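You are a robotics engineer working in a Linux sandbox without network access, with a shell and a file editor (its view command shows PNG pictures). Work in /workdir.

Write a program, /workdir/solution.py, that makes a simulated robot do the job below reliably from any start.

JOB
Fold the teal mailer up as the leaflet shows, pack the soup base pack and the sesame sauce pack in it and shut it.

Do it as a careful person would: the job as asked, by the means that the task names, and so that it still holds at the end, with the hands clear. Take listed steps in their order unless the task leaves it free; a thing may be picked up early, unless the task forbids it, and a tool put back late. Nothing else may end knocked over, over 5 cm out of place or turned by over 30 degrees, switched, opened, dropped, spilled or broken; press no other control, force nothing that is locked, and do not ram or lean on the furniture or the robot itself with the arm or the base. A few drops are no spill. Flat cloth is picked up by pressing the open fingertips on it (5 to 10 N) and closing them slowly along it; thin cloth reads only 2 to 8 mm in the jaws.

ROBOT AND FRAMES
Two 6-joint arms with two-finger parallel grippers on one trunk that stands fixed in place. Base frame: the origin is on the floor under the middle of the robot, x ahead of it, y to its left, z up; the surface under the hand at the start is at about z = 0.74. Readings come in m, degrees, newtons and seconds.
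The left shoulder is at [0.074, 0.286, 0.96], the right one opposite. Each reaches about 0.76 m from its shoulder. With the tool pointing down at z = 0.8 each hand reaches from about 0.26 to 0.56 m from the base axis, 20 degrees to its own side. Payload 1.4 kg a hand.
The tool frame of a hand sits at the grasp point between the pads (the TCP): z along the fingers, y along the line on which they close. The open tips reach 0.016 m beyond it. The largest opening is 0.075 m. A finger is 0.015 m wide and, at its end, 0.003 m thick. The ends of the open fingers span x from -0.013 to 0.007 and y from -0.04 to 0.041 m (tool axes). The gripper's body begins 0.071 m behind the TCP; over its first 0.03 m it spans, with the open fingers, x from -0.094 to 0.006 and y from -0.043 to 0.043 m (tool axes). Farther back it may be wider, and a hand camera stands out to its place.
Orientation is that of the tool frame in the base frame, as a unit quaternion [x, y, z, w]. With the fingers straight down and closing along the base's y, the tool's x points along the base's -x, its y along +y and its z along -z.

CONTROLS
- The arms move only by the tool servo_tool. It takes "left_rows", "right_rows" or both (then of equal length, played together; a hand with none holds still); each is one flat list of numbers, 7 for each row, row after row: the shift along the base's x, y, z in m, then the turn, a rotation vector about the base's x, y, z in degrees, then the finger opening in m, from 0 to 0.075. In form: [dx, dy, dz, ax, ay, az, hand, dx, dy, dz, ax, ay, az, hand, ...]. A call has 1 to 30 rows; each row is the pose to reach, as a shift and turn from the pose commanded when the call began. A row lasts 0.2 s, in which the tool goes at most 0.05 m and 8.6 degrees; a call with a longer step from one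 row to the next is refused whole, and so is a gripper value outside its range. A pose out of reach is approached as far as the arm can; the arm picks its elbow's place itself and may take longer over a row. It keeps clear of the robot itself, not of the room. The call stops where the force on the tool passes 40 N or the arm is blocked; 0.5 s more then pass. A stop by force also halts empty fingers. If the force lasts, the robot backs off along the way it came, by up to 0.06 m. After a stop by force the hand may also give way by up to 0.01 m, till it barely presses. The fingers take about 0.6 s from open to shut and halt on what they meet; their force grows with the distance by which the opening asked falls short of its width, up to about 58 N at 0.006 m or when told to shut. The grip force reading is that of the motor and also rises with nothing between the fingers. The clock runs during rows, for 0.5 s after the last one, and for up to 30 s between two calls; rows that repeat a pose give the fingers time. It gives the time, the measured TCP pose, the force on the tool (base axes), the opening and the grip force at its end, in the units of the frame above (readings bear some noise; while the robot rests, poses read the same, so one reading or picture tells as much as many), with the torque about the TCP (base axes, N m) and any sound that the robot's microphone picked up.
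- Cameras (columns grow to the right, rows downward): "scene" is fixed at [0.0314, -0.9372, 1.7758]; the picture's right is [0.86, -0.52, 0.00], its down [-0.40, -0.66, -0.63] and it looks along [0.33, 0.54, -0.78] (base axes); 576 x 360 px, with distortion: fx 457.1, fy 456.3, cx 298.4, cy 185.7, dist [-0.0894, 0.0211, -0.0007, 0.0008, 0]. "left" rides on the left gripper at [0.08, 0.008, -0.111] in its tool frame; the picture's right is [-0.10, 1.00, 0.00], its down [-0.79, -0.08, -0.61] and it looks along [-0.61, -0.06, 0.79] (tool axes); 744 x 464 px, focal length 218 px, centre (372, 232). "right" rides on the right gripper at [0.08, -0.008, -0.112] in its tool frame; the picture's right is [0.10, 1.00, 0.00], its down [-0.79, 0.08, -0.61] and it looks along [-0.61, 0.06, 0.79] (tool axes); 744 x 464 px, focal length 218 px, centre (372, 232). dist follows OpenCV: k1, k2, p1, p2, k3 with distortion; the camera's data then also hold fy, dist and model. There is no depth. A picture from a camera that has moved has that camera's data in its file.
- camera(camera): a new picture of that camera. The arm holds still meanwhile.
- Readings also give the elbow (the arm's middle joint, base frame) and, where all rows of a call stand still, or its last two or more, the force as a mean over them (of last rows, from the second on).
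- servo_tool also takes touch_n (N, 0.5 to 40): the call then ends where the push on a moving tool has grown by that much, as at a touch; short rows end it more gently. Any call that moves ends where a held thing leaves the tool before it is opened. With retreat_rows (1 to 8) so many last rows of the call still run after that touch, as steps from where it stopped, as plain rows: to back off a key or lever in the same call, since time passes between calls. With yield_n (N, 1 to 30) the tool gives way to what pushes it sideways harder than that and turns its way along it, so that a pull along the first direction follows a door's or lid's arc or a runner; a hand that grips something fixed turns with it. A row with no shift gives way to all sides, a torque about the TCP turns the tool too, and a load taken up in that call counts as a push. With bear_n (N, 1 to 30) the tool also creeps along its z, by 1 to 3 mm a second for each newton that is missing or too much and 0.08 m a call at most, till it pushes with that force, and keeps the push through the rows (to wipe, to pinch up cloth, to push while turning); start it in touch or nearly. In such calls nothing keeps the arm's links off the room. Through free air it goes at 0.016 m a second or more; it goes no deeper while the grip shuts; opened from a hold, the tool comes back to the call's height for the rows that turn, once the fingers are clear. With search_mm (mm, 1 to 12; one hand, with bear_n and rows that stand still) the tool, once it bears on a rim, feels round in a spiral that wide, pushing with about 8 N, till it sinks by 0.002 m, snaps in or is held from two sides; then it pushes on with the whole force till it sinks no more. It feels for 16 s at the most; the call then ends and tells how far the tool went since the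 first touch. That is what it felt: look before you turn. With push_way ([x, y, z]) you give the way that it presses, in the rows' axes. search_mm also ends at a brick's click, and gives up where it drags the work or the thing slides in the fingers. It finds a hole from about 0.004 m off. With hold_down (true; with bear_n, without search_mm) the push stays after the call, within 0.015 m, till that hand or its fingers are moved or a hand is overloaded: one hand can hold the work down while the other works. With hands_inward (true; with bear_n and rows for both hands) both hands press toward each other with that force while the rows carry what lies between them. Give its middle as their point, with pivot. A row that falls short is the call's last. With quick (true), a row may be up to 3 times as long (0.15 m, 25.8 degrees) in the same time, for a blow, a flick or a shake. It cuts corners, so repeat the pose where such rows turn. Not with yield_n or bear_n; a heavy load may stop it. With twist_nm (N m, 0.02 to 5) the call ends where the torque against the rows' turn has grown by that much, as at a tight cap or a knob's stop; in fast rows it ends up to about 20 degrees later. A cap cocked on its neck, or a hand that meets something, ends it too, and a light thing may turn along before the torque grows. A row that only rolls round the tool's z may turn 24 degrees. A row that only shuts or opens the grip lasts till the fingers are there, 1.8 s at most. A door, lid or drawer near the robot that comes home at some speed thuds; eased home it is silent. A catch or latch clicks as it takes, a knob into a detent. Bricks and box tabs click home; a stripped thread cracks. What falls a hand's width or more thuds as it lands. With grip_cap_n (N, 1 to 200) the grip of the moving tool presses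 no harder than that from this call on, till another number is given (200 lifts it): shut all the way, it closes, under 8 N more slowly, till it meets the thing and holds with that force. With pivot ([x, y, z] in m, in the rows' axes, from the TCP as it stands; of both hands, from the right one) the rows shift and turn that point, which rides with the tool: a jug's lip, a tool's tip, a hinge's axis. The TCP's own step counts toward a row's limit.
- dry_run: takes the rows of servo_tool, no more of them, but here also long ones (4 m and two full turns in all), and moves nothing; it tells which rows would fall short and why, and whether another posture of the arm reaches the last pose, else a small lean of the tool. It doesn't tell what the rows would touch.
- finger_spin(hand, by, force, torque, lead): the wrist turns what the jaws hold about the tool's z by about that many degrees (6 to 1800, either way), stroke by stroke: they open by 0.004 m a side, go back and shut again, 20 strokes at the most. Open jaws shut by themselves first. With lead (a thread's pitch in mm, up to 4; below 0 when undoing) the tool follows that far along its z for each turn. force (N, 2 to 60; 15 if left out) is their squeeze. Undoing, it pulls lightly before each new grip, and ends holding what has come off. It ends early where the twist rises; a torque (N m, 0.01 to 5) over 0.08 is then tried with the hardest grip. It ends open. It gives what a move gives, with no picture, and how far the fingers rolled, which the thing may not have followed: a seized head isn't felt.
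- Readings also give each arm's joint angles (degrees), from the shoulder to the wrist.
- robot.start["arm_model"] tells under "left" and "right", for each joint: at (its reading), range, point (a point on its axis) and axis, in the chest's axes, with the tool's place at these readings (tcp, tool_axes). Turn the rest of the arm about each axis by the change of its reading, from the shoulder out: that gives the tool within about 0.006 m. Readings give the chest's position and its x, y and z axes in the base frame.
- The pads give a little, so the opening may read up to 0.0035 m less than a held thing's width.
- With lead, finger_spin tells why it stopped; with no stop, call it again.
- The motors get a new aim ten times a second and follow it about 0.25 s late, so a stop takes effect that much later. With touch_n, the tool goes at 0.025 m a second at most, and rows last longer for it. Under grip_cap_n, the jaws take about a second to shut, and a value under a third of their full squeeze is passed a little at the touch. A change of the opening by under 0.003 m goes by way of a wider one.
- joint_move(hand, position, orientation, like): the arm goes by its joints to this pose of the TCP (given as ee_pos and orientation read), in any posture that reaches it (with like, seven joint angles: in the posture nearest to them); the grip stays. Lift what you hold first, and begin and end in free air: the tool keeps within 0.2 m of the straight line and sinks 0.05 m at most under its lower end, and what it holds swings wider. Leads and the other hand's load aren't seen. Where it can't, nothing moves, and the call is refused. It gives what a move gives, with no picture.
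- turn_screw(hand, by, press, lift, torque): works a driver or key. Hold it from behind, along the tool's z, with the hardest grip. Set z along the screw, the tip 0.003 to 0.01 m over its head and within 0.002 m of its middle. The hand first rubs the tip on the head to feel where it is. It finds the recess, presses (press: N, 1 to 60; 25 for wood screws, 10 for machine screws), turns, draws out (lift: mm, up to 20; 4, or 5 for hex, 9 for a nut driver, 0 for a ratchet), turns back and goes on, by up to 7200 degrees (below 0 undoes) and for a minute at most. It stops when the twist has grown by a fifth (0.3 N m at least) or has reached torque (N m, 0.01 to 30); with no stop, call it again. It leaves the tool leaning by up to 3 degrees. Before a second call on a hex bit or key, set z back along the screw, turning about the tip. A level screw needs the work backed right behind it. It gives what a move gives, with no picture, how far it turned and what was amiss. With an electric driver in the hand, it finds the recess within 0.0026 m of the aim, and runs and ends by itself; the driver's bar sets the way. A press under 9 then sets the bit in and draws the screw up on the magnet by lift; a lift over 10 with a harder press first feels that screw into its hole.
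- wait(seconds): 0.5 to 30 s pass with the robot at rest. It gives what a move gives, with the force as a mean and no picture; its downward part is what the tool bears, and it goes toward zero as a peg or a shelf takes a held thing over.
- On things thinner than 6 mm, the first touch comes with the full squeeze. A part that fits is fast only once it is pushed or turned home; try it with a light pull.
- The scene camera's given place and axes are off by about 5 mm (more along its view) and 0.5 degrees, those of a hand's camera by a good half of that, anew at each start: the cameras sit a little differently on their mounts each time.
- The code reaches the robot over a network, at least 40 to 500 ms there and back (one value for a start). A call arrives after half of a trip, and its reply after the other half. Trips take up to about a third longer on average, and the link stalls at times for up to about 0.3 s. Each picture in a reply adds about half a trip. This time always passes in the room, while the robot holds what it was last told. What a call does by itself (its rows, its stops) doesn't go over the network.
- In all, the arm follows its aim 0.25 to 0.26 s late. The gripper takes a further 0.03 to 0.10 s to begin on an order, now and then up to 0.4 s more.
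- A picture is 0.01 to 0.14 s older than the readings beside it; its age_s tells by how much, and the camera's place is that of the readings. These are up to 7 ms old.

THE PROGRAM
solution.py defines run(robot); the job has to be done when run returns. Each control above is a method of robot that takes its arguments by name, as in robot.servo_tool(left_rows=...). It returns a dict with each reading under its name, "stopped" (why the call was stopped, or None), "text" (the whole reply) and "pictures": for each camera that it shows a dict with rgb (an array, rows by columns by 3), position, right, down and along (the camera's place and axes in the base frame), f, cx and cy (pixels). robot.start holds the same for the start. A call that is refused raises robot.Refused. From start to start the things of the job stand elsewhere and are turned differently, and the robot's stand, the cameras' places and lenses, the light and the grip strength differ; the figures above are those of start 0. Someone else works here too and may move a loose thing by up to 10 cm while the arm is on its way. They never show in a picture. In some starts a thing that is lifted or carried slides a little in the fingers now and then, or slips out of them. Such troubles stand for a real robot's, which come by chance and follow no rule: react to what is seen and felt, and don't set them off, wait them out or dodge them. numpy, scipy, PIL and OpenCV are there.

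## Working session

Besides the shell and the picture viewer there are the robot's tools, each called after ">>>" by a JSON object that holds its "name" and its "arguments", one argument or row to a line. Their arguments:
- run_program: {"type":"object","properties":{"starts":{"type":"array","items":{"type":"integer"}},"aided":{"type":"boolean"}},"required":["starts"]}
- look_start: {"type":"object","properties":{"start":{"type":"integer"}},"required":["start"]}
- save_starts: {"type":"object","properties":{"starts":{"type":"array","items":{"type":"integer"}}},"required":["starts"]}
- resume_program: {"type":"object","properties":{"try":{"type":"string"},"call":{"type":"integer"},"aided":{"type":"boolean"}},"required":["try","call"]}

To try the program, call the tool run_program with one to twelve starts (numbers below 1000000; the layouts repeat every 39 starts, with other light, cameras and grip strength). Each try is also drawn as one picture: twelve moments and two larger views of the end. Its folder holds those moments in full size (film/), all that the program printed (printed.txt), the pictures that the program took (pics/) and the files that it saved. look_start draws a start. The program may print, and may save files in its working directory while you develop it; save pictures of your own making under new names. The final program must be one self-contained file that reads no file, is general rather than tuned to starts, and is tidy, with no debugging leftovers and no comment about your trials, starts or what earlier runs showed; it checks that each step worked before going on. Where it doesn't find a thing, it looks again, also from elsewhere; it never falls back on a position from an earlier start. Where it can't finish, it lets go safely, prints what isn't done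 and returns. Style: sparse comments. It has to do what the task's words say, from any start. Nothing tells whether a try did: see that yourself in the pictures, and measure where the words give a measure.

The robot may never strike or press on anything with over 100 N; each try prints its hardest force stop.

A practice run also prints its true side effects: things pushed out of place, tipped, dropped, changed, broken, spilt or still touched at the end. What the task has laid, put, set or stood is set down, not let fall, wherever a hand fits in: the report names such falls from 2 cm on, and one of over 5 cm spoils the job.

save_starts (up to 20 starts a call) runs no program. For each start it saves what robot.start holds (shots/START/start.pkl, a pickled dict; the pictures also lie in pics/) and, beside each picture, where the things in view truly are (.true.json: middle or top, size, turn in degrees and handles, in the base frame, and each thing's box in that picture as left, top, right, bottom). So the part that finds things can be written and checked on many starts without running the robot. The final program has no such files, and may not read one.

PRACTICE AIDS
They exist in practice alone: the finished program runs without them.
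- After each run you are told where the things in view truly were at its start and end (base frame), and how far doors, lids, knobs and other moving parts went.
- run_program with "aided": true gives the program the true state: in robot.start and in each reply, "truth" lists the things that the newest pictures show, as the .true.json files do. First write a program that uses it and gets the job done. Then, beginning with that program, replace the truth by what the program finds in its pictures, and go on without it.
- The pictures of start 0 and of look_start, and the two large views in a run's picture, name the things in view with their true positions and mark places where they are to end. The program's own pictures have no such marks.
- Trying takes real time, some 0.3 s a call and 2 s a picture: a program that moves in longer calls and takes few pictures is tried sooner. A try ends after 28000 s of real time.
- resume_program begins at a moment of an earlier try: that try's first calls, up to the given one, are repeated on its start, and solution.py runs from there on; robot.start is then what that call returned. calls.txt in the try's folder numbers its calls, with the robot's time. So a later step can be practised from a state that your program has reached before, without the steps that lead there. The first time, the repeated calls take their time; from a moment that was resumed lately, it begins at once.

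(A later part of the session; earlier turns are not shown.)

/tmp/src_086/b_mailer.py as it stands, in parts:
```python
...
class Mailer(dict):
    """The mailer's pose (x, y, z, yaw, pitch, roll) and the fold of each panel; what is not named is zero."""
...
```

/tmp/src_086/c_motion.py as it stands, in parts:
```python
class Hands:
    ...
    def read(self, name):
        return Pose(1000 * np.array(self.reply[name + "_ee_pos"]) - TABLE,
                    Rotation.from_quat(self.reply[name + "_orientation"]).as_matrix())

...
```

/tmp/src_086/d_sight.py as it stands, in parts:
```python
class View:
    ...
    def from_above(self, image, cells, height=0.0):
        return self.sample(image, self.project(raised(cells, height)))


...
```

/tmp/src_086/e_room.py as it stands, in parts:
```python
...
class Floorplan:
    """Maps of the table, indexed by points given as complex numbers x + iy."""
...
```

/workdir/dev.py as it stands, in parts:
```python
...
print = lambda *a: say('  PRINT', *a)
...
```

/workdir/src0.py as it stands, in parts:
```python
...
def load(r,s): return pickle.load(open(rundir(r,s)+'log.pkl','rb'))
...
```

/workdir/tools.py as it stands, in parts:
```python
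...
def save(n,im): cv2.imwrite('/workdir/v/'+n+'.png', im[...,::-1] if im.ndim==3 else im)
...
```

```bash
cd /workdir && cat src/a_arm.py src/c_motion.py; diff /tmp/src_083/i_table.py src/i_table.py | grep '^<'
```

```text
"""Folds a roll-end mailer with two arms, packs two packs in it and shuts it.

Lengths are in mm and angles in degrees. The world frame is the base frame lowered to the table top.
The box frame sits under the middle of the box's floor: x to its right side, y toward its lid, z up.
"""
import re
from collections import namedtuple
from contextlib import suppress
from functools import partial
from itertools import product

import cv2
import numpy as np
from scipy.optimize import least_squares
from scipy.spatial import ConvexHull
from scipy.spatial.transform import Rotation

TABLE = np.array([0.0, 0.0, 740.0])
SIDE = {"left": 1, "right": -1}
HAND = {1: "right", -1: "left"}
OTHER = {"left": "right", "right": "left"}
DOWN = np.diag([-1.0, 1.0, -1.0])
WIDE = 75.0
SHELF = 165.0  # front edge of the plate that carries the arms
TIP = np.array([1.5, 0.0, 16.0])
NO_FORCE = np.zeros(3)

# A pose of the tool, its opening, and the force and torque that the fingertips are to put on what they touch.
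Pose = namedtuple("Pose", "p R opening force torque", defaults=(0.0, NO_FORCE, NO_FORCE))


class Failed(Exception):
    """A step could not be done."""


def vec(*values):
    return np.array(values, float)


def unit(v):
    v = np.asarray(v, float)
    return v / (np.linalg.norm(v, axis=-1, keepdims=True) + 1e-12)


def sin(deg):
    return np.sin(np.radians(deg))


def cos(deg):
    return np.cos(np.radians(deg))


def heading(v):
    return np.degrees(np.arctan2(v[1], v[0]))


def spin(deg):
    return np.exp(1j * np.radians(deg))


def flatten(points):
    """Points of the table are complex numbers x + iy."""
    return points[..., 0] + 1j * points[..., 1]


def raised(z, height):
    return np.stack(np.broadcast_arrays(np.real(z), np.imag(z), height), -1)


SHELF_EDGE = raised(SHELF + 1j * np.arange(-330, 331, 20), vec(65, 100, 135)[:, None]).reshape(-1, 3)


def wrap(deg, period=360.0):
    return (deg + period / 2) % period - period / 2


def rot(axis, deg):
    i, j = {"x": (1, 2), "y": (2, 0), "z": (0, 1)}[axis]
    R = np.eye(3)
    R[i, i] = R[j, j] = cos(deg)
    R[j, i] = sin(deg)
    R[i, j] = -R[j, i]
    return R


def turn(rotvec):
    return cv2.Rodrigues(np.radians(np.asarray(rotvec, float)))[0]


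def rotvec(R):
    return Rotation.from_matrix(R).as_rotvec(degrees=True)


def block(middle, half):
    return vec(*middle) + vec(*half) * [(x, y, z) for x in (-1, 1) for y in (-1, 1) for z in (-1, 1)]


def facing(along, camera):
    """The tool's orientation with its fingers along one direction and its camera toward another."""
    z, y = unit(along), unit(np.cross(along, camera))
    return np.array([np.cross(y, z), y, z]).T


def tip_at(point, R, opening=0.0, force=NO_FORCE):
    return Pose(vec(*point) - R @ TIP, R, opening, vec(*force))


def backed(pose, distance):
    return pose._replace(p=pose.p - distance * pose.R[:, 2])


def blend(a, b, t):
    return Pose(*(x + t * (y - x) for x, y in zip(a, b)))._replace(R=turn(t * rotvec(b.R @ a.R.T)) @ a.R)


def stride(a, b, step, swing):
    """How many steps of this length and turn lie between two poses."""
    return max(np.linalg.norm(b.p - a.p) / step, np.linalg.norm(rotvec(b.R @ a.R.T)) / swing)


class Arm:
    """Kinematics of one arm, and the errors between its readings and its true pose."""

    LIMITS = vec((-148, 173), (-88, 118), (22, 175), (-88, 88), (2, 178), (-118, 118))
    UPPER, FORE, BEND, DROP = 264.0, np.hypot(245, 60), heading((245, 60)), 74.0
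    HAND = vec(44, 0, 166.3)
    STIFFNESS = vec(80, 80, 80, 10, 10, 10)
    MASSES = ((1, 1.47, (0, 0, 130)), (2, 0.98, (-54, 0, 122)), (3, 0.47, (6, 0, -57)),
              (4, 0.4, (0, 0, 0)), (5, 0.6, (-10, 0, -70)))
    SAG = vec(0.04, 0.04, 0.16, 0.35, 0.85, 0.85)
    # Spread of the errors: joint zeros, sag, the arm's seat (shift, tilt), the camera's seat (shift, turn).
    SPREAD = np.r_[2, 2, 2, 4, 2, 3, 0.04, 0.08, 0.2, 0.2, 6, 6, 5, 0.5, 0.7, 2, 2, 2, 0.2, 0.2, 0.2]

    def __init__(self, name):
        self.name, self.side = name, SIDE[name]
        self.seat = vec(60, 300 * self.side, 220)
        self.errors = np.zeros(len(self.SPREAD))
        self.mount = (vec(80, 7.85 * self.side, -111.6),
                      rot("z", 180 + 5.65 * self.side) @ rot("y", 37.73) @ rot("z", -90))

    def chain(self, q):
        s = self.side
        links = ((2, -s, 0, self.seat), (1, 1, 0, (20, 0, 0)), (1, 1, 0, (0, 0, self.UPPER)),
                 (1, 1, 180, (-60, 0, 245)), (0, s, 90, (0, 0, -self.DROP)), (2, s, 0, (0, 0, 0)))
        p, R, points, axes, frames = np.zeros(3), np.eye(3), [], [], []
        for angle, (axis, sign, zero, offset) in zip(q, links):
            p = p + R @ offset
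            R = R @ rot("xyz"[axis], sign * (angle - zero))
            points.append(p)
            axes.append(sign * R[:, axis])
            frames.append(R)
        R = R @ DOWN
        return p + R @ self.HAND, R, np.array(points), np.array(axes), frames

    def solve(self, p, R):
        """Joint angles at which the tool reads as this pose; if it is too far, the elbow passes its limit."""
        wrist = p - R @ self.HAND - self.seat
        out, M = flatten(wrist), R @ DOWN
        x_axis, y_axis, z_axis = (flatten(M[..., k]) * np.abs(out) / out for k in range(3))
        pitch, roll = heading((M[..., 2, 2], z_axis.real)), heading((y_axis.imag, x_axis.imag))
        lean = -np.degrees(np.arcsin(np.clip(z_axis.imag, -1, 1)))
        r, z = np.abs(out) - 20 + self.DROP * sin(pitch), wrist[..., 2] + self.DROP * cos(pitch)
        c = (r * r + z * z - self.UPPER ** 2 - self.FORE ** 2) / (2 * self.UPPER * self.FORE)
        fold = np.degrees(np.arccos(np.clip(c, -1, 0.99))) - 100 * np.maximum(c - 0.99, 0)
        shoulder = heading((z, r)) - heading((self.UPPER + self.FORE * cos(fold), self.FORE * sin(fold)))
        elbow = fold + self.BEND
        return np.stack([-self.side * np.angle(out, deg=True), shoulder, elbow, 180 + pitch - shoulder - elbow,
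                         90 + self.side * lean, self.side * roll], -1)

    def slack(self, q):
        return np.minimum(q - self.LIMITS[:, 0], self.LIMITS[:, 1] - q).min(-1)

    def limited(self, q):
        inside = np.clip(q, *self.LIMITS.T)
        inside[1] -= (inside[2] - q[2]) / 2
        return inside

    def torques(self, q, force, torque):
        p, R, points, axes, _ = self.chain(q)
        return np.cross(axes, p + R @ TIP - points) @ force / 1000 + axes @ torque

    def weight(self, q):
        _, _, points, axes, frames = self.chain(q)
        torques = np.zeros(6)
        for k, mass, centre in self.MASSES:
            arm = (points[k] + frames[k] @ centre - points)[:k + 1]
            torques[:k + 1] -= 0.00981 * mass * (axes[:k + 1, 0] * arm[:, 1] - axes[:k + 1, 1] * arm[:, 0])
        return torques

    def tool(self, q, push=None, errors=None):
        """True pose of the tool at these joint readings."""
        e = self.errors if errors is None else errors
        load = self.weight(q) - (self.torques(q, *push) if np.any(push) else 0)
        p, R = self.chain(q + e[:6] + (self.SAG + np.r_[0, e[6:10], 0]) * load)[:2]
        tilt = turn((e[13], e[14], 0))
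        return self.seat + e[10:13] + tilt @ (p - self.seat), tilt @ R

    def camera(self, q, push=None, errors=None):
        e = self.errors if errors is None else errors
        p, R = self.tool(q, push, e)
        return p + R @ (self.mount[0] + e[15:18]), R @ turn(e[18:21]) @ self.mount[1]

    def joints(self, pose):
        """Joint readings at which the tool truly has this pose."""
        p, R = pose.p, pose.R
        for _ in range(3):
            q = self.solve(p, R)
            (read_p, read_R), (true_p, true_R) = self.chain(q)[:2], self.tool(q, pose[3:])
            p, R = pose.p + read_p - true_p, pose.R @ true_R.T @ read_R
        return self.solve(p, R)

    def aim(self, pose):
        """Joint command that brings the soft arm to this pose while it pushes with the pose's force."""
        q = self.joints(pose)
        return q + np.degrees(self.torques(q, *pose[3:]) / self.STIFFNESS)

    def parts(self, pose):
        """Corners of convex blocks that hold the camera, the gripper, the wrist, the fingers and the arm's links."""
        _, _, joints, _, frames = self.chain(self.solve(pose.p, pose.R))
        half = pose.opening / 2
        blade = vec(*((x, half + y, z) for z, back, thick in ((16, -4, 3), (-52, -78, 25))
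                      for x in (7, back) for y in (0, thick)))
        hand = [block((88, 8 * self.side, -122), (22, 22, 22)), block((-44, 0, -70), (51, max(46, half + 26), 22)),
                block((-44, 0, -145), (40, 40, 55)), blade, blade * (1, -1, 1)]
        cube = block((0, 0, 0), (45, 45, 45))
        links = [np.r_[a + cube @ frame.T, b + cube @ frame.T]
                 for a, b, frame in zip(joints[1:4], joints[2:], frames[1:])]
        return [pose.p + part @ pose.R.T for part in hand] + links

    def clearance(self, pose, points, floor=0.0):
        """How far the hand and arm keep from these points and above this level."""
        parts = self.parts(pose)
        planes = (ConvexHull(part).equations for part in parts)
        return min(np.concatenate(parts)[:, 2].min() - floor,
                   *((e[:, :3] @ points.T + e[:, 3:]).max(0).min() for e in planes))

    def sweep(self, a, b):
        """Poses from a to b that keep the fingertips on a line and turn the wrist's joints evenly."""
        qa, qb = self.solve(a.p, a.R), self.solve(b.p, b.R)
        wide = np.linalg.norm(rotvec(b.R @ a.R.T)) > 25
        poses = []
        for t in np.linspace(0, 1, int(np.abs(qb - qa).max() / 13) + 2)[1:-1] if wide else ():
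            q, tip = qa + t * (qb - qa), (1 - t) * (a.p + a.R @ TIP) + t * (b.p + b.R @ TIP)
            R = even = self.chain(q)[1]
            for _ in range(3):
                R = rot("z", self.side * (q[0] - self.solve(tip - R @ TIP, R)[0])) @ even
            poses.append(blend(a, b, t)._replace(p=tip - R @ TIP, R=R))
        return poses + [b]


class Hands:
    """Moves both hands through true world poses."""

    def __init__(self, robot):
        self.robot, self.reply, self.carrying, self.heard = robot, robot.start, False, ""
        self.arms = {name: Arm(name) for name in SIDE}
        self.sent, self.goal, self.trim, self.arrivals, self.resting = {}, {}, {}, {}, 0.0
        for name in SIDE:
            self.forget(name, min(WIDE, self.opening(name)))

    def read(self, name):
        return Pose(1000 * np.array(self.reply[name + "_ee_pos"]) - TABLE,
                    Rotation.from_quat(self.reply[name + "_orientation"]).as_matrix())

    def angles(self, name):
        return np.delete(np.array(self.reply[name + "_joint angles"], float), 2)

    def opening(self, name):
        return 1000 * self.reply[name + "_opening"]

    def pose(self, name):
        push = self.goal[name][3:]
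        return Pose(*self.arms[name].tool(self.angles(name), push), self.opening(name), *push)

    def forget(self, name, opening):
        """Takes the pose that the hand has as the commanded one."""
        self.sent[name] = self.read(name)
        self.goal[name] = Pose(*self.arms[name].tool(self.angles(name)), opening)
        self.trim[name], self.arrivals[name] = np.zeros(3), 0

    def anchor(self, name):
        """A stop leaves the commanded pose unsure. On average, moves through free air end on it."""
        self.arrivals[name] += 1
        self.sent[name] = blend(self.sent[name], self.read(name), 1 / self.arrivals[name])

    def plan(self, paths, step, swing):
        """Splits the hands' paths, waypoint by waypoint, into an equal number of short steps."""
        def steps(a, b):
            return max(stride(a, b, step, swing),
                       np.linalg.norm(b.force - a.force) / 2 + np.linalg.norm(b.torque - a.torque) / 0.3)

        plans = {name: [self.goal[name]] for name in paths}
        for k in range(max(map(len, paths.values()))):
            legs = {name: plans[name][-1:] + self.arms[name].sweep(plans[name][-1], path[min(k, len(path) - 1)])
                    for name, path in paths.items()}
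            count = int(np.ceil(max(1, *((len(leg) - 1) * max(map(steps, leg, leg[1:])) for leg in legs.values()))))
            for name, leg in legs.items():
                for t in np.linspace(0, len(leg) - 1, count + 1)[1:-1]:
                    plans[name].append(blend(leg[int(t)], leg[int(t) + 1], t % 1))
                plans[name].append(leg[-1])
        return {name: plan[1:] for name, plan in plans.items()}

    def rows(self, plans, step):
        """The command for each step of the plans, with more rows where a step would be too long for one."""
        rows = {name: [(self.sent[name], None)] for name in plans}
        for goals in zip(*plans.values()):
            steps = {}
            for name, goal in zip(plans, goals):
                arm = self.arms[name]
                q = arm.limited(arm.aim(goal._replace(p=goal.p + self.trim[name])))
                steps[name] = rows[name][-1][0], Pose(*arm.chain(q)[:2]), goal
            count = 1 + int(max(stride(a, b, min(48, 1.4 * step), 8.4) for a, b, _ in steps.values()))
            for name, (a, b, goal) in steps.items():
                rows[name] += [(blend(a, b, (k + 1) / count), goal) for k in range(count)]
        return {name: row[1:] for name, row in rows.items()}

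    def move(self, paths, step=30.0, swing=7.0, rest=0, **options):
        """Plays a list of poses for each hand that is named."""
        for name, path in paths.items():
            if not self.reaches(name, path, -5):
                raise Failed(f"the {name} hand cannot reach that far")
        rows = self.rows({name: plan + plan[-1:] * rest for name, plan in self.plan(paths, step, swing).items()}, step)
        bearing = {name: [goal] for name, goal in self.goal.items() if goal.force.any()}
        while any(rows.values()):
            if self.send({name: todo[:30] for name, todo in rows.items()}, options):
                rows = {name: todo[30:] for name, todo in rows.items()}
                continue
            let_go = re.search(r"row (\d+).*held thing left", self.reply["text"])
            if not let_go or self.carrying:
                raise Failed(self.reply["stopped"] or "a pose was out of reach")
            plans = {name: [goal for _, goal in todo[int(let_go[1]) - 1:]] for name, todo in rows.items()}
            count = max(map(len, plans.values()))
            rows = self.rows({**{name: goal * count for name, goal in bearing.items()}, **plans}, step)

    def go(self, name, *poses, **options):
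        self.move({name: list(poses)}, **options)

    def grip(self, name, opening, rest=3, **options):
        self.go(name, self.goal[name]._replace(opening=opening), rest=rest, **options)

    def wait(self, seconds):
        self.reply = self.robot.wait(seconds=seconds)

    def come_to_rest(self):
        """Waits until the soft arms have stopped swinging."""
        for _ in range(8):
            before, self.resting = self.resting, vec(*map(self.angles, SIDE))
            if np.abs(self.resting - before).max() < 0.25:
                break
            self.wait(0.5)

    def reaches(self, name, poses, margin):
        arm = self.arms[name]
        return all(arm.slack(arm.aim(pose)) > margin for pose in poses)

    def send(self, batch, options):
        flat = {}
        for name, rows in batch.items():
            p, R = self.sent[name][:2]
            flat[name + "_rows"] = [float(x) for row, goal in rows for x in
                                    (*(row.p - p) / 1000, *rotvec(row.R @ R.T), np.clip(goal.opening, 0, WIDE) / 1000)]
        self.reply = self.robot.servo_tool(**flat, **options)
        self.heard += "".join(re.findall("heard.*", self.reply["text"]))
        stopped = bool(self.reply["stopped"]) or "out of reach" in self.reply["text"]
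        for name, rows in batch.items():
            self.sent[name], self.goal[name] = rows[-1]
        for name in SIDE if self.reply["stopped"] else batch if stopped else ():
            self.forget(name, self.goal[name].opening)
        return not stopped

    def miss(self, name):
        pose, goal = self.pose(name), self.goal[name]
        return pose.p + pose.R @ TIP - goal.p - goal.R @ TIP

    def settle(self, name):
        """Works off what the joints' friction leaves of a move through free air."""
        for _ in range(3):
            if np.linalg.norm(self.miss(name)) < 1:
                break
            self.trim[name] = np.clip(self.trim[name] - 0.9 * self.miss(name), -6, 6)
            self.go(name, self.goal[name])

    def insist(self, name):
        """Pushes harder while the hand stays short of its goal."""
        for _ in range(2):
            goal = self.goal[name]
            if self.miss(name) @ unit(goal.force) < -4:
                self.go(name, goal._replace(force=1.3 * goal.force), step=6)

    def eased(self, name, pose):
        """The pose with no more force than the soft arm gives within its lead over the tool."""
        arm = self.arms[name]
        lead = np.linalg.norm(arm.chain(arm.aim(pose))[0] - arm.chain(arm.joints(pose))[0])
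        return pose._replace(force=pose.force * min(1, 88 / lead))

    def rise(self, name, height):
        pose = Pose(*self.goal[name][:3])
        self.go(name, pose, pose._replace(p=pose.p + (0, 0, height)))
<     PARKED, LOW = -350, 34
<         arm = self.arms[hand]
<         if not self.reaches(hand, [pose, pose._replace(p=pose.p + (0, 0, 85))], 3):
<             return False
<         if self.locked and arm.clearance(pose._replace(p=pose.p + (0, 0, 15)), dots(self.mailer.polygons())) < 4:
<             return False
<         if arm.clearance(Pose(*arm.chain(arm.aim(pose))[:2], pose.opening), SHELF_EDGE, -np.inf) < 0:
<     def finger(self, hand, z, height, push=0j, down=0.0):
<         """The pose of a shut hand that works on the table with its fingertips."""
<         roll = np.clip(-90 * SIDE[hand] - np.interp(z.real, (290, 360), (bearing, 0)), -105, 105)
<         """Draws a pack that no hand can take toward the nearer arm."""
<         pack = self.packs.pop(name)
<         hand = nearer_hand(pack.place)
<         finger, out = partial(self.finger, hand), spin(self.bearing(hand, pack.place))
<         beyond = ((corners(pack) - pack.place) / out).real.max() + 22
<         start = next((z for z in pack.place + out * np.arange(beyond, -35, -4)
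<                       if self.reaches(hand, [finger(z, 3, down=3)], 0)
<                       and Floorplan.read(self.table.clear, z) > 25), None)
<         if start is None or reach(start) < 500:
<         self.approach(hand, finger(start - 80 * out, 70))
<         self.go(hand, finger(start, 3, down=3), finger(start - 120 * out, 3, -3 * out, 3), step=8)
<         self.go(hand, finger(start - 115 * out, 5), finger(start - 115 * out, 80))
```

```bash
cd /workdir && grep -n "digs_in" -A8 src/e_room.py | head -50; grep -n "def reach" -A4 src/*.py | head -20; ls runs/086_start292/film; sed -n 108,112p runs/086_start292/calls.txt
```

```text
121:            digs_in = reach(fingers[..., -1]) - reach(fingers[..., 0]) > 95
122:            i, k = np.nonzero(Floorplan.read(self.finger_fits, fingers).all(-1) & ~digs_in)
123-            zs, es = z[i, None] + e[i, None] * shifts[k, 1:], e[i, None] * turns[k, 1:]
124-            free = self.margin(zs, es).min(-1) >= np.minimum(self.margin(z, e), 0)[i]
125-            i, k, zs, es = i[free], k[free], zs[free, -1], es[free, -1]
126-            errors = self.error(zs, es, goal)
127-            order = np.argsort(errors)
128-            kind = np.round(zs / 20) + 1000 * np.round(np.angle(es, deg=True) / 8)
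129-            keep = order[np.sort(np.unique(kind[order], return_index=True)[1])[:width]]
130-            routes = [routes[i[n]] + [(z[i[n]], e[i[n]], self.moves[k[n]])] for n in keep]
src/c_motion.py:104:    def reaches(self, name, poses, margin):
src/c_motion.py-105-        arm = self.arms[name]
src/c_motion.py-106-        return all(arm.slack(arm.aim(pose)) > margin for pose in poses)
src/c_motion.py-107-
src/c_motion.py-108-    def send(self, batch, options):
--
src/e_room.py:71:def reach(z):
src/e_room.py-72-    """Distance of table points from the seat of the nearer arm."""
src/e_room.py-73-    return np.hypot(z.real - 60, np.abs(z.imag) - 300)
src/e_room.py-74-
src/e_room.py-75-
--
src/h_folds.py:409:    def reaches(self, *_):
src/h_folds.py-410-        return False
src/h_folds.py-411-
src/h_folds.py-412-    def miss(self, name):
src/h_folds.py-413-        return np.zeros(3)
00_0s.png
01_11s.png
02_34s.png
03_52s.png
04_71s.png
05_99s.png
06_121s.png
07_155s.png
08_178s.png
09_207s.png
10_248s.png
11_264s.png
108 154.5 s servo_tool
109 155.8 s servo_tool
110 159.5 s servo_tool
111 161.3 s servo_tool
112 162.5 s servo_tool
```

View /workdir/runs/086_start292/film.png

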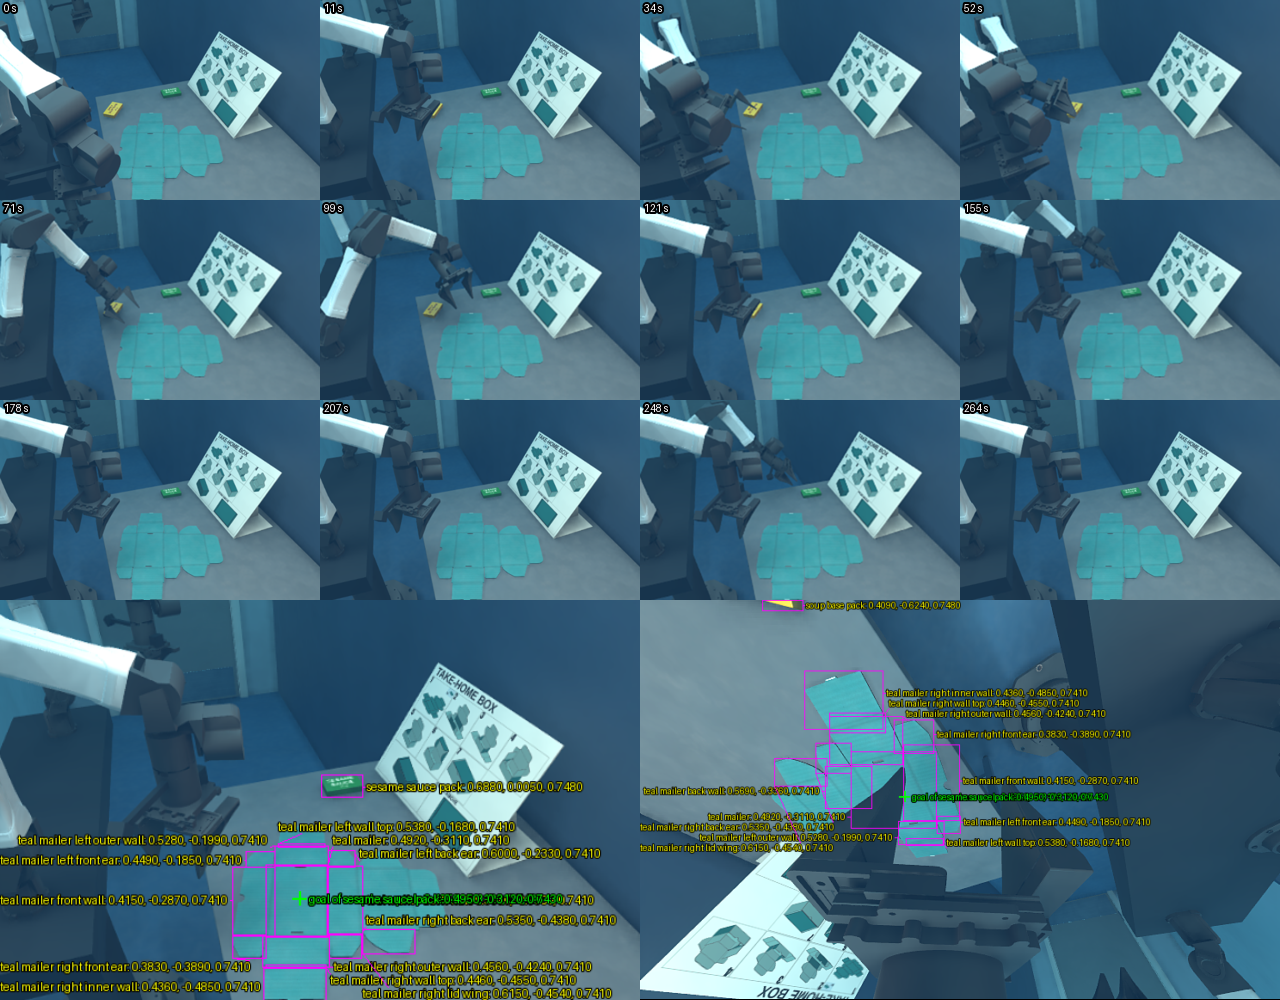

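```bash
cd /workdir && cat src0.py; sed -n 1,70p src/e_room.py; cat dry.py
```

```text
import glob,pickle,time,sys
from tools import save,grid,lab,start,truth
for _f in sorted(glob.glob('/workdir/src/*.py')): exec(compile(open(_f).read(),_f,'exec'))
np.set_printoptions(suppress=True,precision=2,linewidth=200)
def qs(r,h): return np.delete(np.array(r[h+'_joint angles'],float),2)
def camR(c):
    U,_,V=np.linalg.svd(np.array([c['right'],c['down'],c['along']]).T); return U@V
def mkview(A,h,r,last):
    c=r['pictures'][h]
    pose=(c['position']*1000-TABLE,camR(c)) if h=='scene' else A[h].camera(qs(last,h))
    v=View(c,pose,[P for k in A for P in A[k].parts(Pose(*A[k].tool(qs(last,k)),1000*last[k+'_opening']))[k==h:]]); v.rgb=c['rgb']; return v
NAMES={'front wall':'front','back wall':'back','lid':'lid','tuck flap':'tuck'}
for w,m in (('right','+'),('left','-')): NAMES.update({f'{w} front ear':'front ear'+m,f'{w} back ear':'back ear'+m,f'{w} lid wing':'wing'+m,f'{w} outer wall':'outer'+m,f'{w} wall top':'top'+m,f'{w} inner wall':'inner'+m})
def true_mailer(T,old={}):
    m=Mailer(old)
    for t in T or []:
        if t['name']=='teal mailer': m.update(x=t['centre'][0]*1000,y=t['centre'][1]*1000,yaw=t['yaw'])
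        elif t['name'][12:] in NAMES and 'now' in t: m[NAMES[t['name'][12:]]]=t['now']
    return m
def draw(T,v,m,crop=True,k=2):
    im=cv2.resize(np.clip(v.rgb*(0.5+0.8*v.free[...,None]),0,255).astype(np.uint8),None,fx=k,fy=k)
    i,uv,n,L=T.edges(v,m)
    for p,c in zip(uv,T.crease[i]): cv2.circle(im,tuple(((p+.5)*k*16-8).astype(int).tolist()),16,(255,255,0) if c else (255,0,0),-1,cv2.LINE_AA,4)
    if crop and len(uv):
        a=np.maximum((uv.min(0)-20)*k,0).astype(int); b=((uv.max(0)+20)*k).astype(int); im=im[a[1]:b[1],a[0]:b[0]]
        f=min(1.3,520/im.shape[1],420/im.shape[0]); im=cv2.resize(im,None,fx=f,fy=f,interpolation=cv2.INTER_AREA)
    return im[::-1,::-1]
def rundir(r,s): return f'/workdir/runs/{int(r):03d}_start{s}/'
def load(r,s): return pickle.load(open(rundir(r,s)+'log.pkl','rb'))
def calls(r,s): return pickle.load(open(rundir(r,s)+'calls.pkl','rb'))['calls']
def pic(l): return cv2.imdecode(l[1]['rgb'],1)
def view_of(l):
    A={h:Arm(h) for h in SIDE}
    for h in SIDE: A[h].errors=l[5][h]
    h,c,last=l[0],dict(l[1],rgb=pic(l)),l[3]
    pose=(c['position']*1000-TABLE,camR(c)) if h=='scene' else A[h].camera(qs(last,h))
    v=View(c,pose,[P for k in A for P in A[k].parts(Pose(*A[k].tool(qs(last,k)),1000*last[k+'_opening']))[k==h:]]); v.rgb=c['rgb']; return v


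def hull(z):
    return flatten(cv2.convexHull(np.c_[z.real, z.imag].astype(np.float32))[:, 0]) if len(z) else z


class Floorplan:
    """Maps of the table, indexed by points given as complex numbers x + iy."""

    CELL, ORIGIN, SHAPE = 5.0, complex(0, -800), (200, 280)

    def __init__(self, views, mailer):
        """Colours count from the table's own, next to the blank. Clutter is what is white or red."""
        cells, blank = self.cells(), self.cover(map(flatten, mailer.polygons()))
        layers = np.array([view.from_above(cv2.merge([view.light, view.red, view.blue, view.free]), cells)
                           for view in views])
        colour = np.ma.median(np.ma.masked_where(np.repeat(layers[..., 3:] < 0.9, 3, -1), layers[..., :3]), axis=0)
        colour -= np.ma.median(colour[np.abs(self.distance(blank) - 30) < 15], axis=0)
        light, red, blue = np.moveaxis(colour.filled(0), -1, 0)
        white = (light > 0.55 * np.percentile(light, 98)) & (blue - red < 0.1) & (blue > -0.25)
        white = cv2.morphologyEx(white.astype(np.uint8), cv2.MORPH_OPEN, np.ones((3, 3)))
        clutter = self.cover([hull(cells[self.largest(white, 11)])]) | (red > 0.5)
        tint = np.ma.masked_where(colour.mask[..., 0] | (self.distance(blank) < 12), np.clip(blue - red, 0, 0.5))
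        self.on_table, self.clear = self.within_edges(tint), self.distance(clutter)

    @classmethod
    def within_edges(cls, tint):
        """Distance from the table's near and left edges, the two lines along which the floor's blue tint begins."""
        cells, (dx, dy) = cls.cells(), np.gradient(tint)
        slope = np.ma.filled(dx + 1j * dy, 0) * (cells.real < 650)

        def edge(inward):
            depth = (cells / spin(inward)).real
            steps, bounds = np.histogram(depth, 400, (-1000, 1000), weights=-(slope / spin(inward)).real)
            steps = np.convolve(steps, (1, 2, 1), "same")
            return steps.max(), depth - bounds[steps.argmax()] - cls.CELL / 2

        angle = max(np.arange(-12, 12.1, 0.5), key=lambda angle: edge(angle)[0] + edge(angle - 90)[0])
        return np.minimum(edge(angle)[1], edge(angle - 90)[1])

    @staticmethod
    def largest(mask, gap=5):
        """The largest patch of the mask, with small gaps closed."""
        mask = cv2.morphologyEx(mask.astype(np.uint8), cv2.MORPH_CLOSE, np.ones((gap, gap)))
        labels = cv2.connectedComponents(cv2.morphologyEx(mask, cv2.MORPH_OPEN, np.ones((3, 3))))[1]
        return labels == 1 + np.bincount(labels.ravel(), minlength=2)[1:].argmax()

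    @classmethod
    def cells(cls):
        i, j = np.indices(cls.SHAPE)
        return cls.ORIGIN + cls.CELL * (i + 1j * j)

    @classmethod
    def distance(cls, mask):
        return cls.CELL * np.minimum(cv2.distanceTransform((~mask).astype(np.uint8), cv2.DIST_L2, 5), 1000)

    @classmethod
    def cover(cls, polygons):
        mask = np.zeros(cls.SHAPE, np.uint8)
        for polygon in filter(len, polygons):
            z = (np.asarray(polygon) - cls.ORIGIN) / cls.CELL
            cv2.fillPoly(mask, [np.c_[z.imag, z.real].round().astype(np.int32)], 1)
        return mask > 0

    @classmethod
    def read(cls, grid, z):
        z = (np.asarray(z) - cls.ORIGIN) / cls.CELL + (0.5 + 0.5j)
        return grid[np.clip(z.real.astype(int), 0, cls.SHAPE[0] - 1), np.clip(z.imag.astype(int), 0, cls.SHAPE[1] - 1)]


"""Kinematic dry run with perfect vision, with an audit of transit moves."""
from src0 import *
import os
old=open('old2/dev.py').read(); exec(old[old.index('def cloud'):old.index('def audit')]+old[old.index('def balls'):old.index('def mark')]+old[old.index('def panel_gap'):])
from scipy.spatial.distance import cdist
class R0:
    class Refused(Exception): pass
    start=start(0)
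class Dry(Job):
    audit=True
    def __init__(s): Job.__init__(s,R0); s.low={}; s.rows_=0; s.ncalls=0
    def send(s,batch,options):
        f=sys._getframe(1); chain=[]
        while f and len(chain)<2:
            if f.f_code.co_name not in ('move','go','grip','carry'): chain.append(f.f_code.co_name)
            f=f.f_back
        n=len(next(iter(batch.values()))); s.rows_+=n; s.ncalls+=1; s.heard='click'
        key=s.undone[:14]+':'+'<'.join(chain)
        def low(k,v,lim):
            if v<lim: L=s.low.setdefault(key,{}); L[k]=min(L.get(k,999),round(v))
        for i in range(n):
            for h in batch: s.sent[h],s.goal[h]=batch[h][i]
            if not s.audit: continue
            K={h:balls(s.arms[h],s.arms[h].solve(*s.goal[h][:2]),s.goal[h].opening) for h in SIDE}; B,o=s.mailer.frame()
            for h in batch:
                X,r=K[h]; low(h[0]+'slack',s.arms[h].slack(s.arms[h].aim(s.goal[h])),1); low(h[0]+'x',(X[:,0]-r)[X[:,2]-r<135].min(initial=999),178)
                if chain[0] in ('enter','park','survey','pack_in','pick') and s.mailer['front']:
                    for k,v in panel_gap((X-o)@B,s.mailer,PANELS,r).items(): low(h[0]+':'+k,v,14)
            (X,r),(Y,t)=K.values(); low('gap',(cdist(X,Y)-r[:,None]-t).min(),16)
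        return True
    def settle(s,h): pass
    def anchor(s,h): pass
    def miss(s,h): return np.zeros(3)
    def wait(s,t): pass
    def opening(s,h): return {'seat_tab':8,'carry':52}.get(sys._getframe(1).f_code.co_name,2)
    def view(s,h): return None
    def calibrate(s): s.rounds.append(0)
    def back_off(s): raise
def simulate(b,first=1,last=None):
    b.tracker.fit=lambda v,m,r,wide:(m,1)
    def find_pack(views,name,base=0):
        L=sys._getframe(1).f_locals
        if base: return Pack(b.mailer.place()[0],0),name not in b.packs or abs(b.packs[name].place-b.mailer.place()[0])<1
        return L.get('expected') or L.get('place') or raked[name],True
    raked={}; ev=[]; sys.modules["src0"].find_pack=find_pack; sys.modules["src0"].pack_end=lambda *a:45
    for n in 'pick put_down rake shove'.split():
        def w(*a,n=n):
            if n=='rake': p=b.packs[a[0]]; raked[a[0]]=p._replace(place=p.place-90*spin(b.bearing('left' if p.place.imag>0 else 'right',p.place)))
            ev.append({'pick':lambda:f' {a[1].hand[0]}{a[1].tilt}','put_down':lambda:f'>{a[1].place:.0f}','rake':lambda:' RAKE','shove':lambda:'.'}[n]()); return getattr(Job,n)(b,*a)
        setattr(b,n,w)
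    def bp(fold,ideal):
        R=Rehearsal(b,fold,ideal); p=Rehearsal.better_place(R,b.mailer.place()); m=lambda p:R.margins(np.array([p[0]]),np.array([p[1]]))[0]
        if 'bring' not in b.undone or not p or not ev[-1]=='.': ev.append(f' [{m(b.mailer.place()):.0f}'+(f'>{m(p):.0f}@{p[0]:.0f},{p[1]:.0f}]' if p else ']'))
        return p
    b.better_place=bp; b.park(*SIDE); b.low={}
    try:
        for st in b.steps()[first:last]: st()
    except Failed as e: ev.append(f' FAILED {b.undone} {e}')
    return ''.join(ev)
def setup(s):
    b=Dry(); b.rounds=[0]; T=truth(s%39); new=[d for d in sorted(glob.glob('runs/*')) if int(d[5:8])>=72 and int(d.split('start')[1])%39==s and os.path.exists(d+'/log.txt') and 'calib' in open(d+'/log.txt').read()[:22]]
    if new:
        D=pickle.load(open(new[-1]+'/log.pkl','rb')); k=D['looks'][0]['pics'][-1]+1; L=D['log'][k:k+5]; views=list(map(view_of,L)); b.mailer=Mailer(D['looks'][0]['fit'])
        for h in SIDE: b.arms[h].errors=L[0][5][h]
    else:
        d=f'runs/070_start{s}/'; L=pickle.load(open(d+'log.pkl','rb')); C=pickle.load(open(d+'cal.pkl','rb')); b.mailer=Mailer(C['mailer'])
        for h in SIDE: b.arms[h].errors=C['errors'][h]
        views=[mkview(b.arms,l[1],l[2],l[3]) for l in L[-5:]]
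    b.table=Floorplan(views,b.mailer)
    b.packs={n:Pack(complex(*T[n]['centre'][:2])*1000,T[n]['yaw']) for n in PACK_IS_YELLOW}
    return b
if __name__=='__main__':
  for s in map(int,sys.argv[2:]):
    b=setup(s); t=time.time(); print(s,simulate(b,1,int(sys.argv[1])),b.ncalls,b.rows_,round(time.time()-t))
    for k,v in b.low.items(): print('   ',k,*[f'{a}={c}' for a,c in v.items()])
```

```bash
cd /workdir && cat > t3.py <<'E'
from src0 import *
ims=[]
for r,s,pts in ((86,292,[712+56j,705+40j]),(86,331,[723+27j,699-18j,722+4j,687-46j])):
    D=load(r,s); k=D['looks'][0]['pics'][-1]+1; L=D['log'][k:k+5]; views=list(map(view_of,L)); m=Mailer(D['looks'][0]['fit'])
    F=Floorplan(views,m); print(s,[ (p,round(float(Floorplan.read(F.on_table,p)))) for p in pts],[l[0] for l in L])
    i,j=np.indices((300,300)); cells=550+i+1j*(j-150)
    for v in views:
        im=v.from_above(v.rgb.astype(np.float32),cells)
        if im.mean()<10: continue
        im=np.clip(im*1.4,0,255).astype(np.uint8).copy()
        for p in pts: cv2.circle(im,(int(p.imag+150),int(p.real-550)),2,(255,0,0),-1)
        ims.append(im[::-1,::-1])
while len(ims)%4: ims.append(0*ims[0])
save('v/a.png',np.vstack([np.hstack(ims[i:i+4]) for i in range(0,len(ims),4)])) if 0 else cv2.imwrite('v/a.png',np.vstack([np.hstack(ims[i:i+4]) for i in range(0,len(ims),4)])[...,::-1])
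E
python3 t3.py
```

```text
292 [((712+56j), 15), ((705+40j), 31)] ['left', 'right', 'left', 'right', 'scene']
331 [((723+27j), 40), ((699-18j), 86), ((722+4j), 60), ((687-46j), 112)] ['left', 'right', 'left', 'right', 'scene']
```

View /workdir/v/a.png

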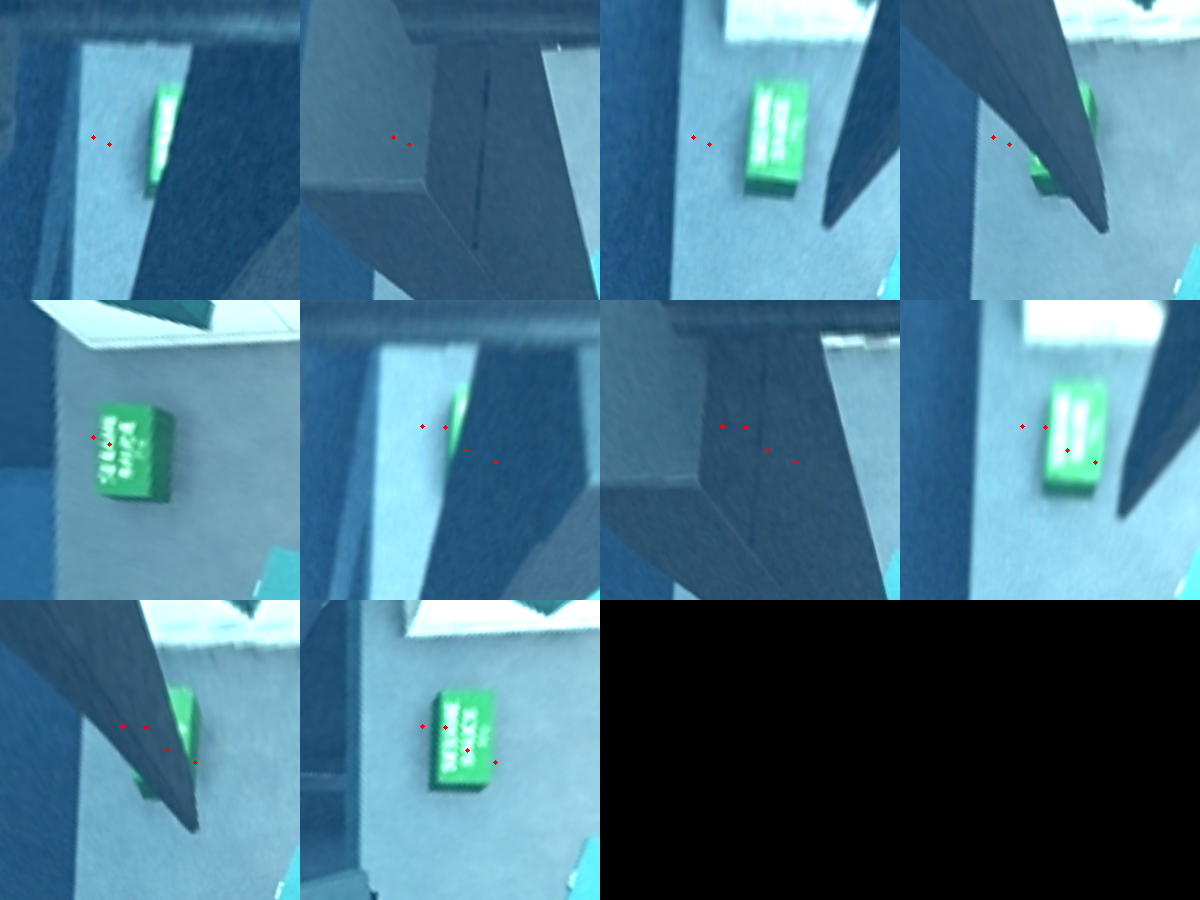

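```bash
cd /workdir && for d in runs/07[2-9]_* runs/08*; do [ -f $d/log.txt ] && grep -q " rake " $d/log.txt && { echo "== $d (layout $(( ${d#*start} % 39 )))"; grep -E " (rake|pick) |!!" $d/log.txt | grep -A1 -E " rake |!!" | sed -E "s/, 8, /,/g; s/, 0\)/)/g; s/stopped in row.*/STOP/; s/[' ]//g" | grep -v '^--' | cut -c1-110 | head -9; }; done; grep -n "def find_pack(" -A32 src/*.py | cut -d- -f3- | cut -c1-140
```

```text
== runs/072_start19 (layout 19)
84rakesesam{soup:(411,-626,-43),sesa:(688,5,-2)}(688-2j,178)
95picksesam(right,0,42){soup:(411,-626,-43),sesa:(666,-29,17)}(667-39j,17)
!!162[STOP
!!172[STOP
== runs/073_start19 (layout 19)
78t134rakesesam{soup:(413,-626,-43),sesa:(688,5,-2)}(687-2j,178)
90t161picksesam(right,0,42){soup:(413,-626,-43),sesa:(660,-32,15)}(662-42j,14)
!!394[heard:click]
!!422[heard:click]
432t1038picksoup(right,180,8){soup:(413,-626,-43),sesa:(374,-707,-53)}(392-642j,135)
== runs/075_start53 (layout 14)
77t128rakesesam{soup:(432,-447,158),sesa:(649,102,94)}(644+99j,93)
89t151picksesam(left,180,8){soup:(432,-447,158),sesa:(539,138,100)}(535+133j,96)
!!344[heard:click]
!!373[heard:click]
383t838picksoup(right,180,8){soup:(432,-447,158),sesa:(356,-547,140)}(421-449j,158)
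== runs/076_start58 (layout 19)
75t132rakesesam{soup:(411,-625,-43),sesa:(688,5,-2)}(699-22j,176)
87t159picksesam(right,180,42){soup:(411,-625,-43),sesa:(640,-17,-2)}(650-38j,173)
!!317[therightforearmleantonsomething,upto5N]
!!318[therightforearmleantonsomething,upto4N]
!!343[heard:click]
!!372[heard:click]
382t895picksoup(right,180,8){soup:(411,-625,-43),sesa:(374,-707,-54)}(390-640j,135)
!!510[STOP
== runs/078_start53 (layout 14)
!!101[STOP
116t171picksoup(right,180,8){soup:(355,65,10,-27,4),sesa:(649,102,94)}(352+65j,152)
161t238rakesesam{soup:(428,-444,158),sesa:(649,102,94)}(648+100j,92)
176t265picksesam(left,0,0){soup:(428,-444,158),sesa:(553,139,88)}(554+138j,88)
== runs/079_start131 (layout 14)
107t141rakesesam{soup:(435,-447,158),sesa:(649,102,94)}(646+98j,90)
122t167picksesam(left,180,8){soup:(435,-447,158),sesa:(539,139,100)}(533+133j,101)
!!424[heard:click]
!!455[heard:click]
467t860picksoup(right,180,8){soup:(435,-447,158),sesa:(356,-545,139)}(423-450j,158)
!!612[STOP
== runs/083_start253 (layout 19)
109t199rakesesam{soup:(415,-626,-43),sesa:(688,5,-2)}(686+22j,180)
124t231rakesesam{soup:(415,-626,-43),sesa:(674,12,0)}(690-18j,180)
139t265picksesam(right,180,42){soup:(415,-626,-43),sesa:(616,-20,0)}(627-42j,180)
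!!471[heard:click]
!!504[heard:click]
516t1205picksoup(right,180,8){soup:(415,-626,-43),sesa:(496,-590,-35)}(394-643j,135)
== runs/084_start295 (layout 22)
!!388[heard:click]
!!422[heard:click]
434t977picksoup(right,180,8){soup:(323,-627,137),sesa:(342,-571,137)}(425-462j,156)
449t1002rakesoup{soup:(323,-627,137),sesa:(342,-571,137)}(341-621j,138)
472t1036rakesoup{soup:(323,-627,137),sesa:(342,-571,137)}(341-625j,139)
== runs/085_start238 (layout 4)
!!103[STOP
118t163picksoup(right,0,8){soup:(361,30,11,65),sesa:(466,126,-158)}(360+30j,66)
177t254rakesoup{soup:(412,-452,-23),sesa:(435,-397,156)}(418-449j,157)
192t277picksoup(right,180,8){soup:(518,-501,-32),sesa:(435,-397,156)}(524-495j,149)
== runs/085_start287 (layout 14)
106t163rakesesam{soup:(431,-448,158),sesa:(649,102,94)}(643+94j,92)
121t191picksesam(left,180,8){soup:(431,-448,158),sesa:(537,140,101)}(535+135j,101)
184t285rakesoup{soup:(431,-448,158),sesa:(456,-392,158)}(437-443j,158)
199t309picksoup(right,180,8){soup:(524,-508,126),sesa:(464,-392,160)}(527-506j,126)
== runs/085_start289 (layout 16)
153t215rakesoup{soup:(381,-588,-41),sesa:(419,-543,139)}(398-581j,140)
168t237picksoup(right,180,20){soup:(429,-633,-49),sesa:(419,-543,139)}(451-625j,131)
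== runs/085_start292 (layout 19)
108t148rakesesam{soup:(412,-624,-43),sesa:(688,5,-2)}(694+5j,178)
123t175rakesesam{soup:(412,-624,-43),sesa:(684,8,-1)}(690+8j,180)
138t201rakesesam{soup:(412,-624,-43),sesa:(682,10,0)}(688+10j,180)
153t227rakesesam{soup:(412,-624,-43),sesa:(682,10,0)}(688+10j,180)
168t253rakesesam{soup:(412,-624,-43),sesa:(682,10,0)}(688+9j,180)
== runs/085_start295 (layout 22)
149t258rakesoup{soup:(408,-468,154),sesa:(434,-414,154)}(421-464j,156)
164t284picksoup(right,180,8){soup:(487,-507,152),sesa:(434,-414,154)}(503-499j,154)
== runs/085_start300 (layout 27)
175t251rakesoup{soup:(404,-600,-41),sesa:(446,-551,-41)}(406-601j,139)
190t275picksoup(right,180,8){soup:(321,-532,-41),sesa:(446,-551,-41)}(328-534j,140)
== runs/086_start287 (layout 14)
108t167rakesesam{soup:(431,-447,158),sesa:(649,102,94)}(647+98j,92)
123t196picksesam(left,180,8){soup:(431,-447,158),sesa:(536,136,101)}(533+131j,100)
185t289rakesoup{soup:(430,-449,158),sesa:(451,-392,158)}(436-444j,158)
200t313picksoup(right,180,8){soup:(400,-471,163),sesa:(376,-370,130)}(389-475j,163)
== runs/086_start288 (layout 15)
187t251rakesoup{soup:(354,-569,137),sesa:(396,-525,138)}(345-571j,137)
== runs/086_start292 (layout 19)
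107t149rakesesam{soup:(409,-624,-44),sesa:(688,5,-2)}(694+6j,180)
!!110[STOP
125t178rakesesam{soup:(409,-624,-44),sesa:(688,5,-2)}(694+5j,178)
!!128[STOP
143t207rakesesam{soup:(409,-624,-44),sesa:(688,5,-2)}(694+6j,180)
!!146[STOP
161t235rakesesam{soup:(409,-624,-44),sesa:(688,5,-2)}(694+6j,180)
!!164[STOP
179t263rakesesam{soup:(409,-624,-44),sesa:(688,5,-2)}(694+5j,178)
== runs/086_start295 (layout 22)
178t308rakesoup{soup:(404,-470,154),sesa:(430,-415,154)}(416-462j,156)
193t335picksoup(right,180,8){soup:(330,-564,149),sesa:(430,-415,154)}(346-560j,152)
== runs/086_start300 (layout 27)
150t223rakesoup{soup:(401,-603,-40),sesa:(442,-551,139)}(403-603j,140)
165t246picksoup(right,180,8){soup:(293,-577,-27),sesa:(380,-512,96)}(296-578j,153)
== runs/086_start331 (layout 19)
111t187rakesesam{soup:(410,-624,-43),sesa:(688,5,-2)}(701-22j,176)
!!114[STOP
129t221rakesesam{soup:(410,-624,-43),sesa:(685,-23,-7)}(693-41j,167)
!!132[STOP
147t256picksesam(right,180,42){soup:(410,-624,-43),sesa:(687,-49,0)}(696-78j,180)
189t328rakesoup{soup:(409,-624,-43),sesa:(451,-581,-42)}(389-640j,135)
!!192[STOP
src/e_room.py:176:def find_pack(views, name, base=0.0):
    """Where the pack lies (None if unseen), and whether a near view shows all of it lying flat at this height."""
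    masks, cells = [pack_pixels(view, name) for view in views], Floorplan.cells()
    votes = cv2.blur(sum(view.from_above(mask, cells, base + 10) for view, mask in zip(views, masks)), (11, 11))
    if votes.max() < 0.2:
        return None, False
    rough = cells.flat[votes.argmax()]
    patch = rough + flatten(np.moveaxis(np.indices((180, 180)), 0, -1) - 90)
    best = Pack(rough, 0.0), 99.0
    for view, mask in zip(views, masks):
        # Cast onto the level of its top, and onto that down to which its sides show, the pack is what both share.
        shared = True
        for z in np.linspace(PACK_SIZE[2], 0, 3):
            outline = np.argwhere(Floorplan.largest(view.from_above(mask, patch, base + z) > 0.5).T)
            if len(outline) < 500 or view.p[2] > 700:
                break
            shared &= cv2.fillConvexPoly(np.zeros(patch.shape, np.uint8), cv2.convexHull(outline), 1) > 0
            middle, (a, b), yaw = cv2.minAreaRect(np.argwhere(shared))
            misfit = np.abs(vec(max(a, b), min(a, b)) + 1 - PACK_SIZE[:2]).max()
            if misfit < best[1]:
                best = Pack(patch[0, 0] + complex(*middle), yaw + 90 * (b > a)), misfit
    return best[0], best[1] < 9
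```

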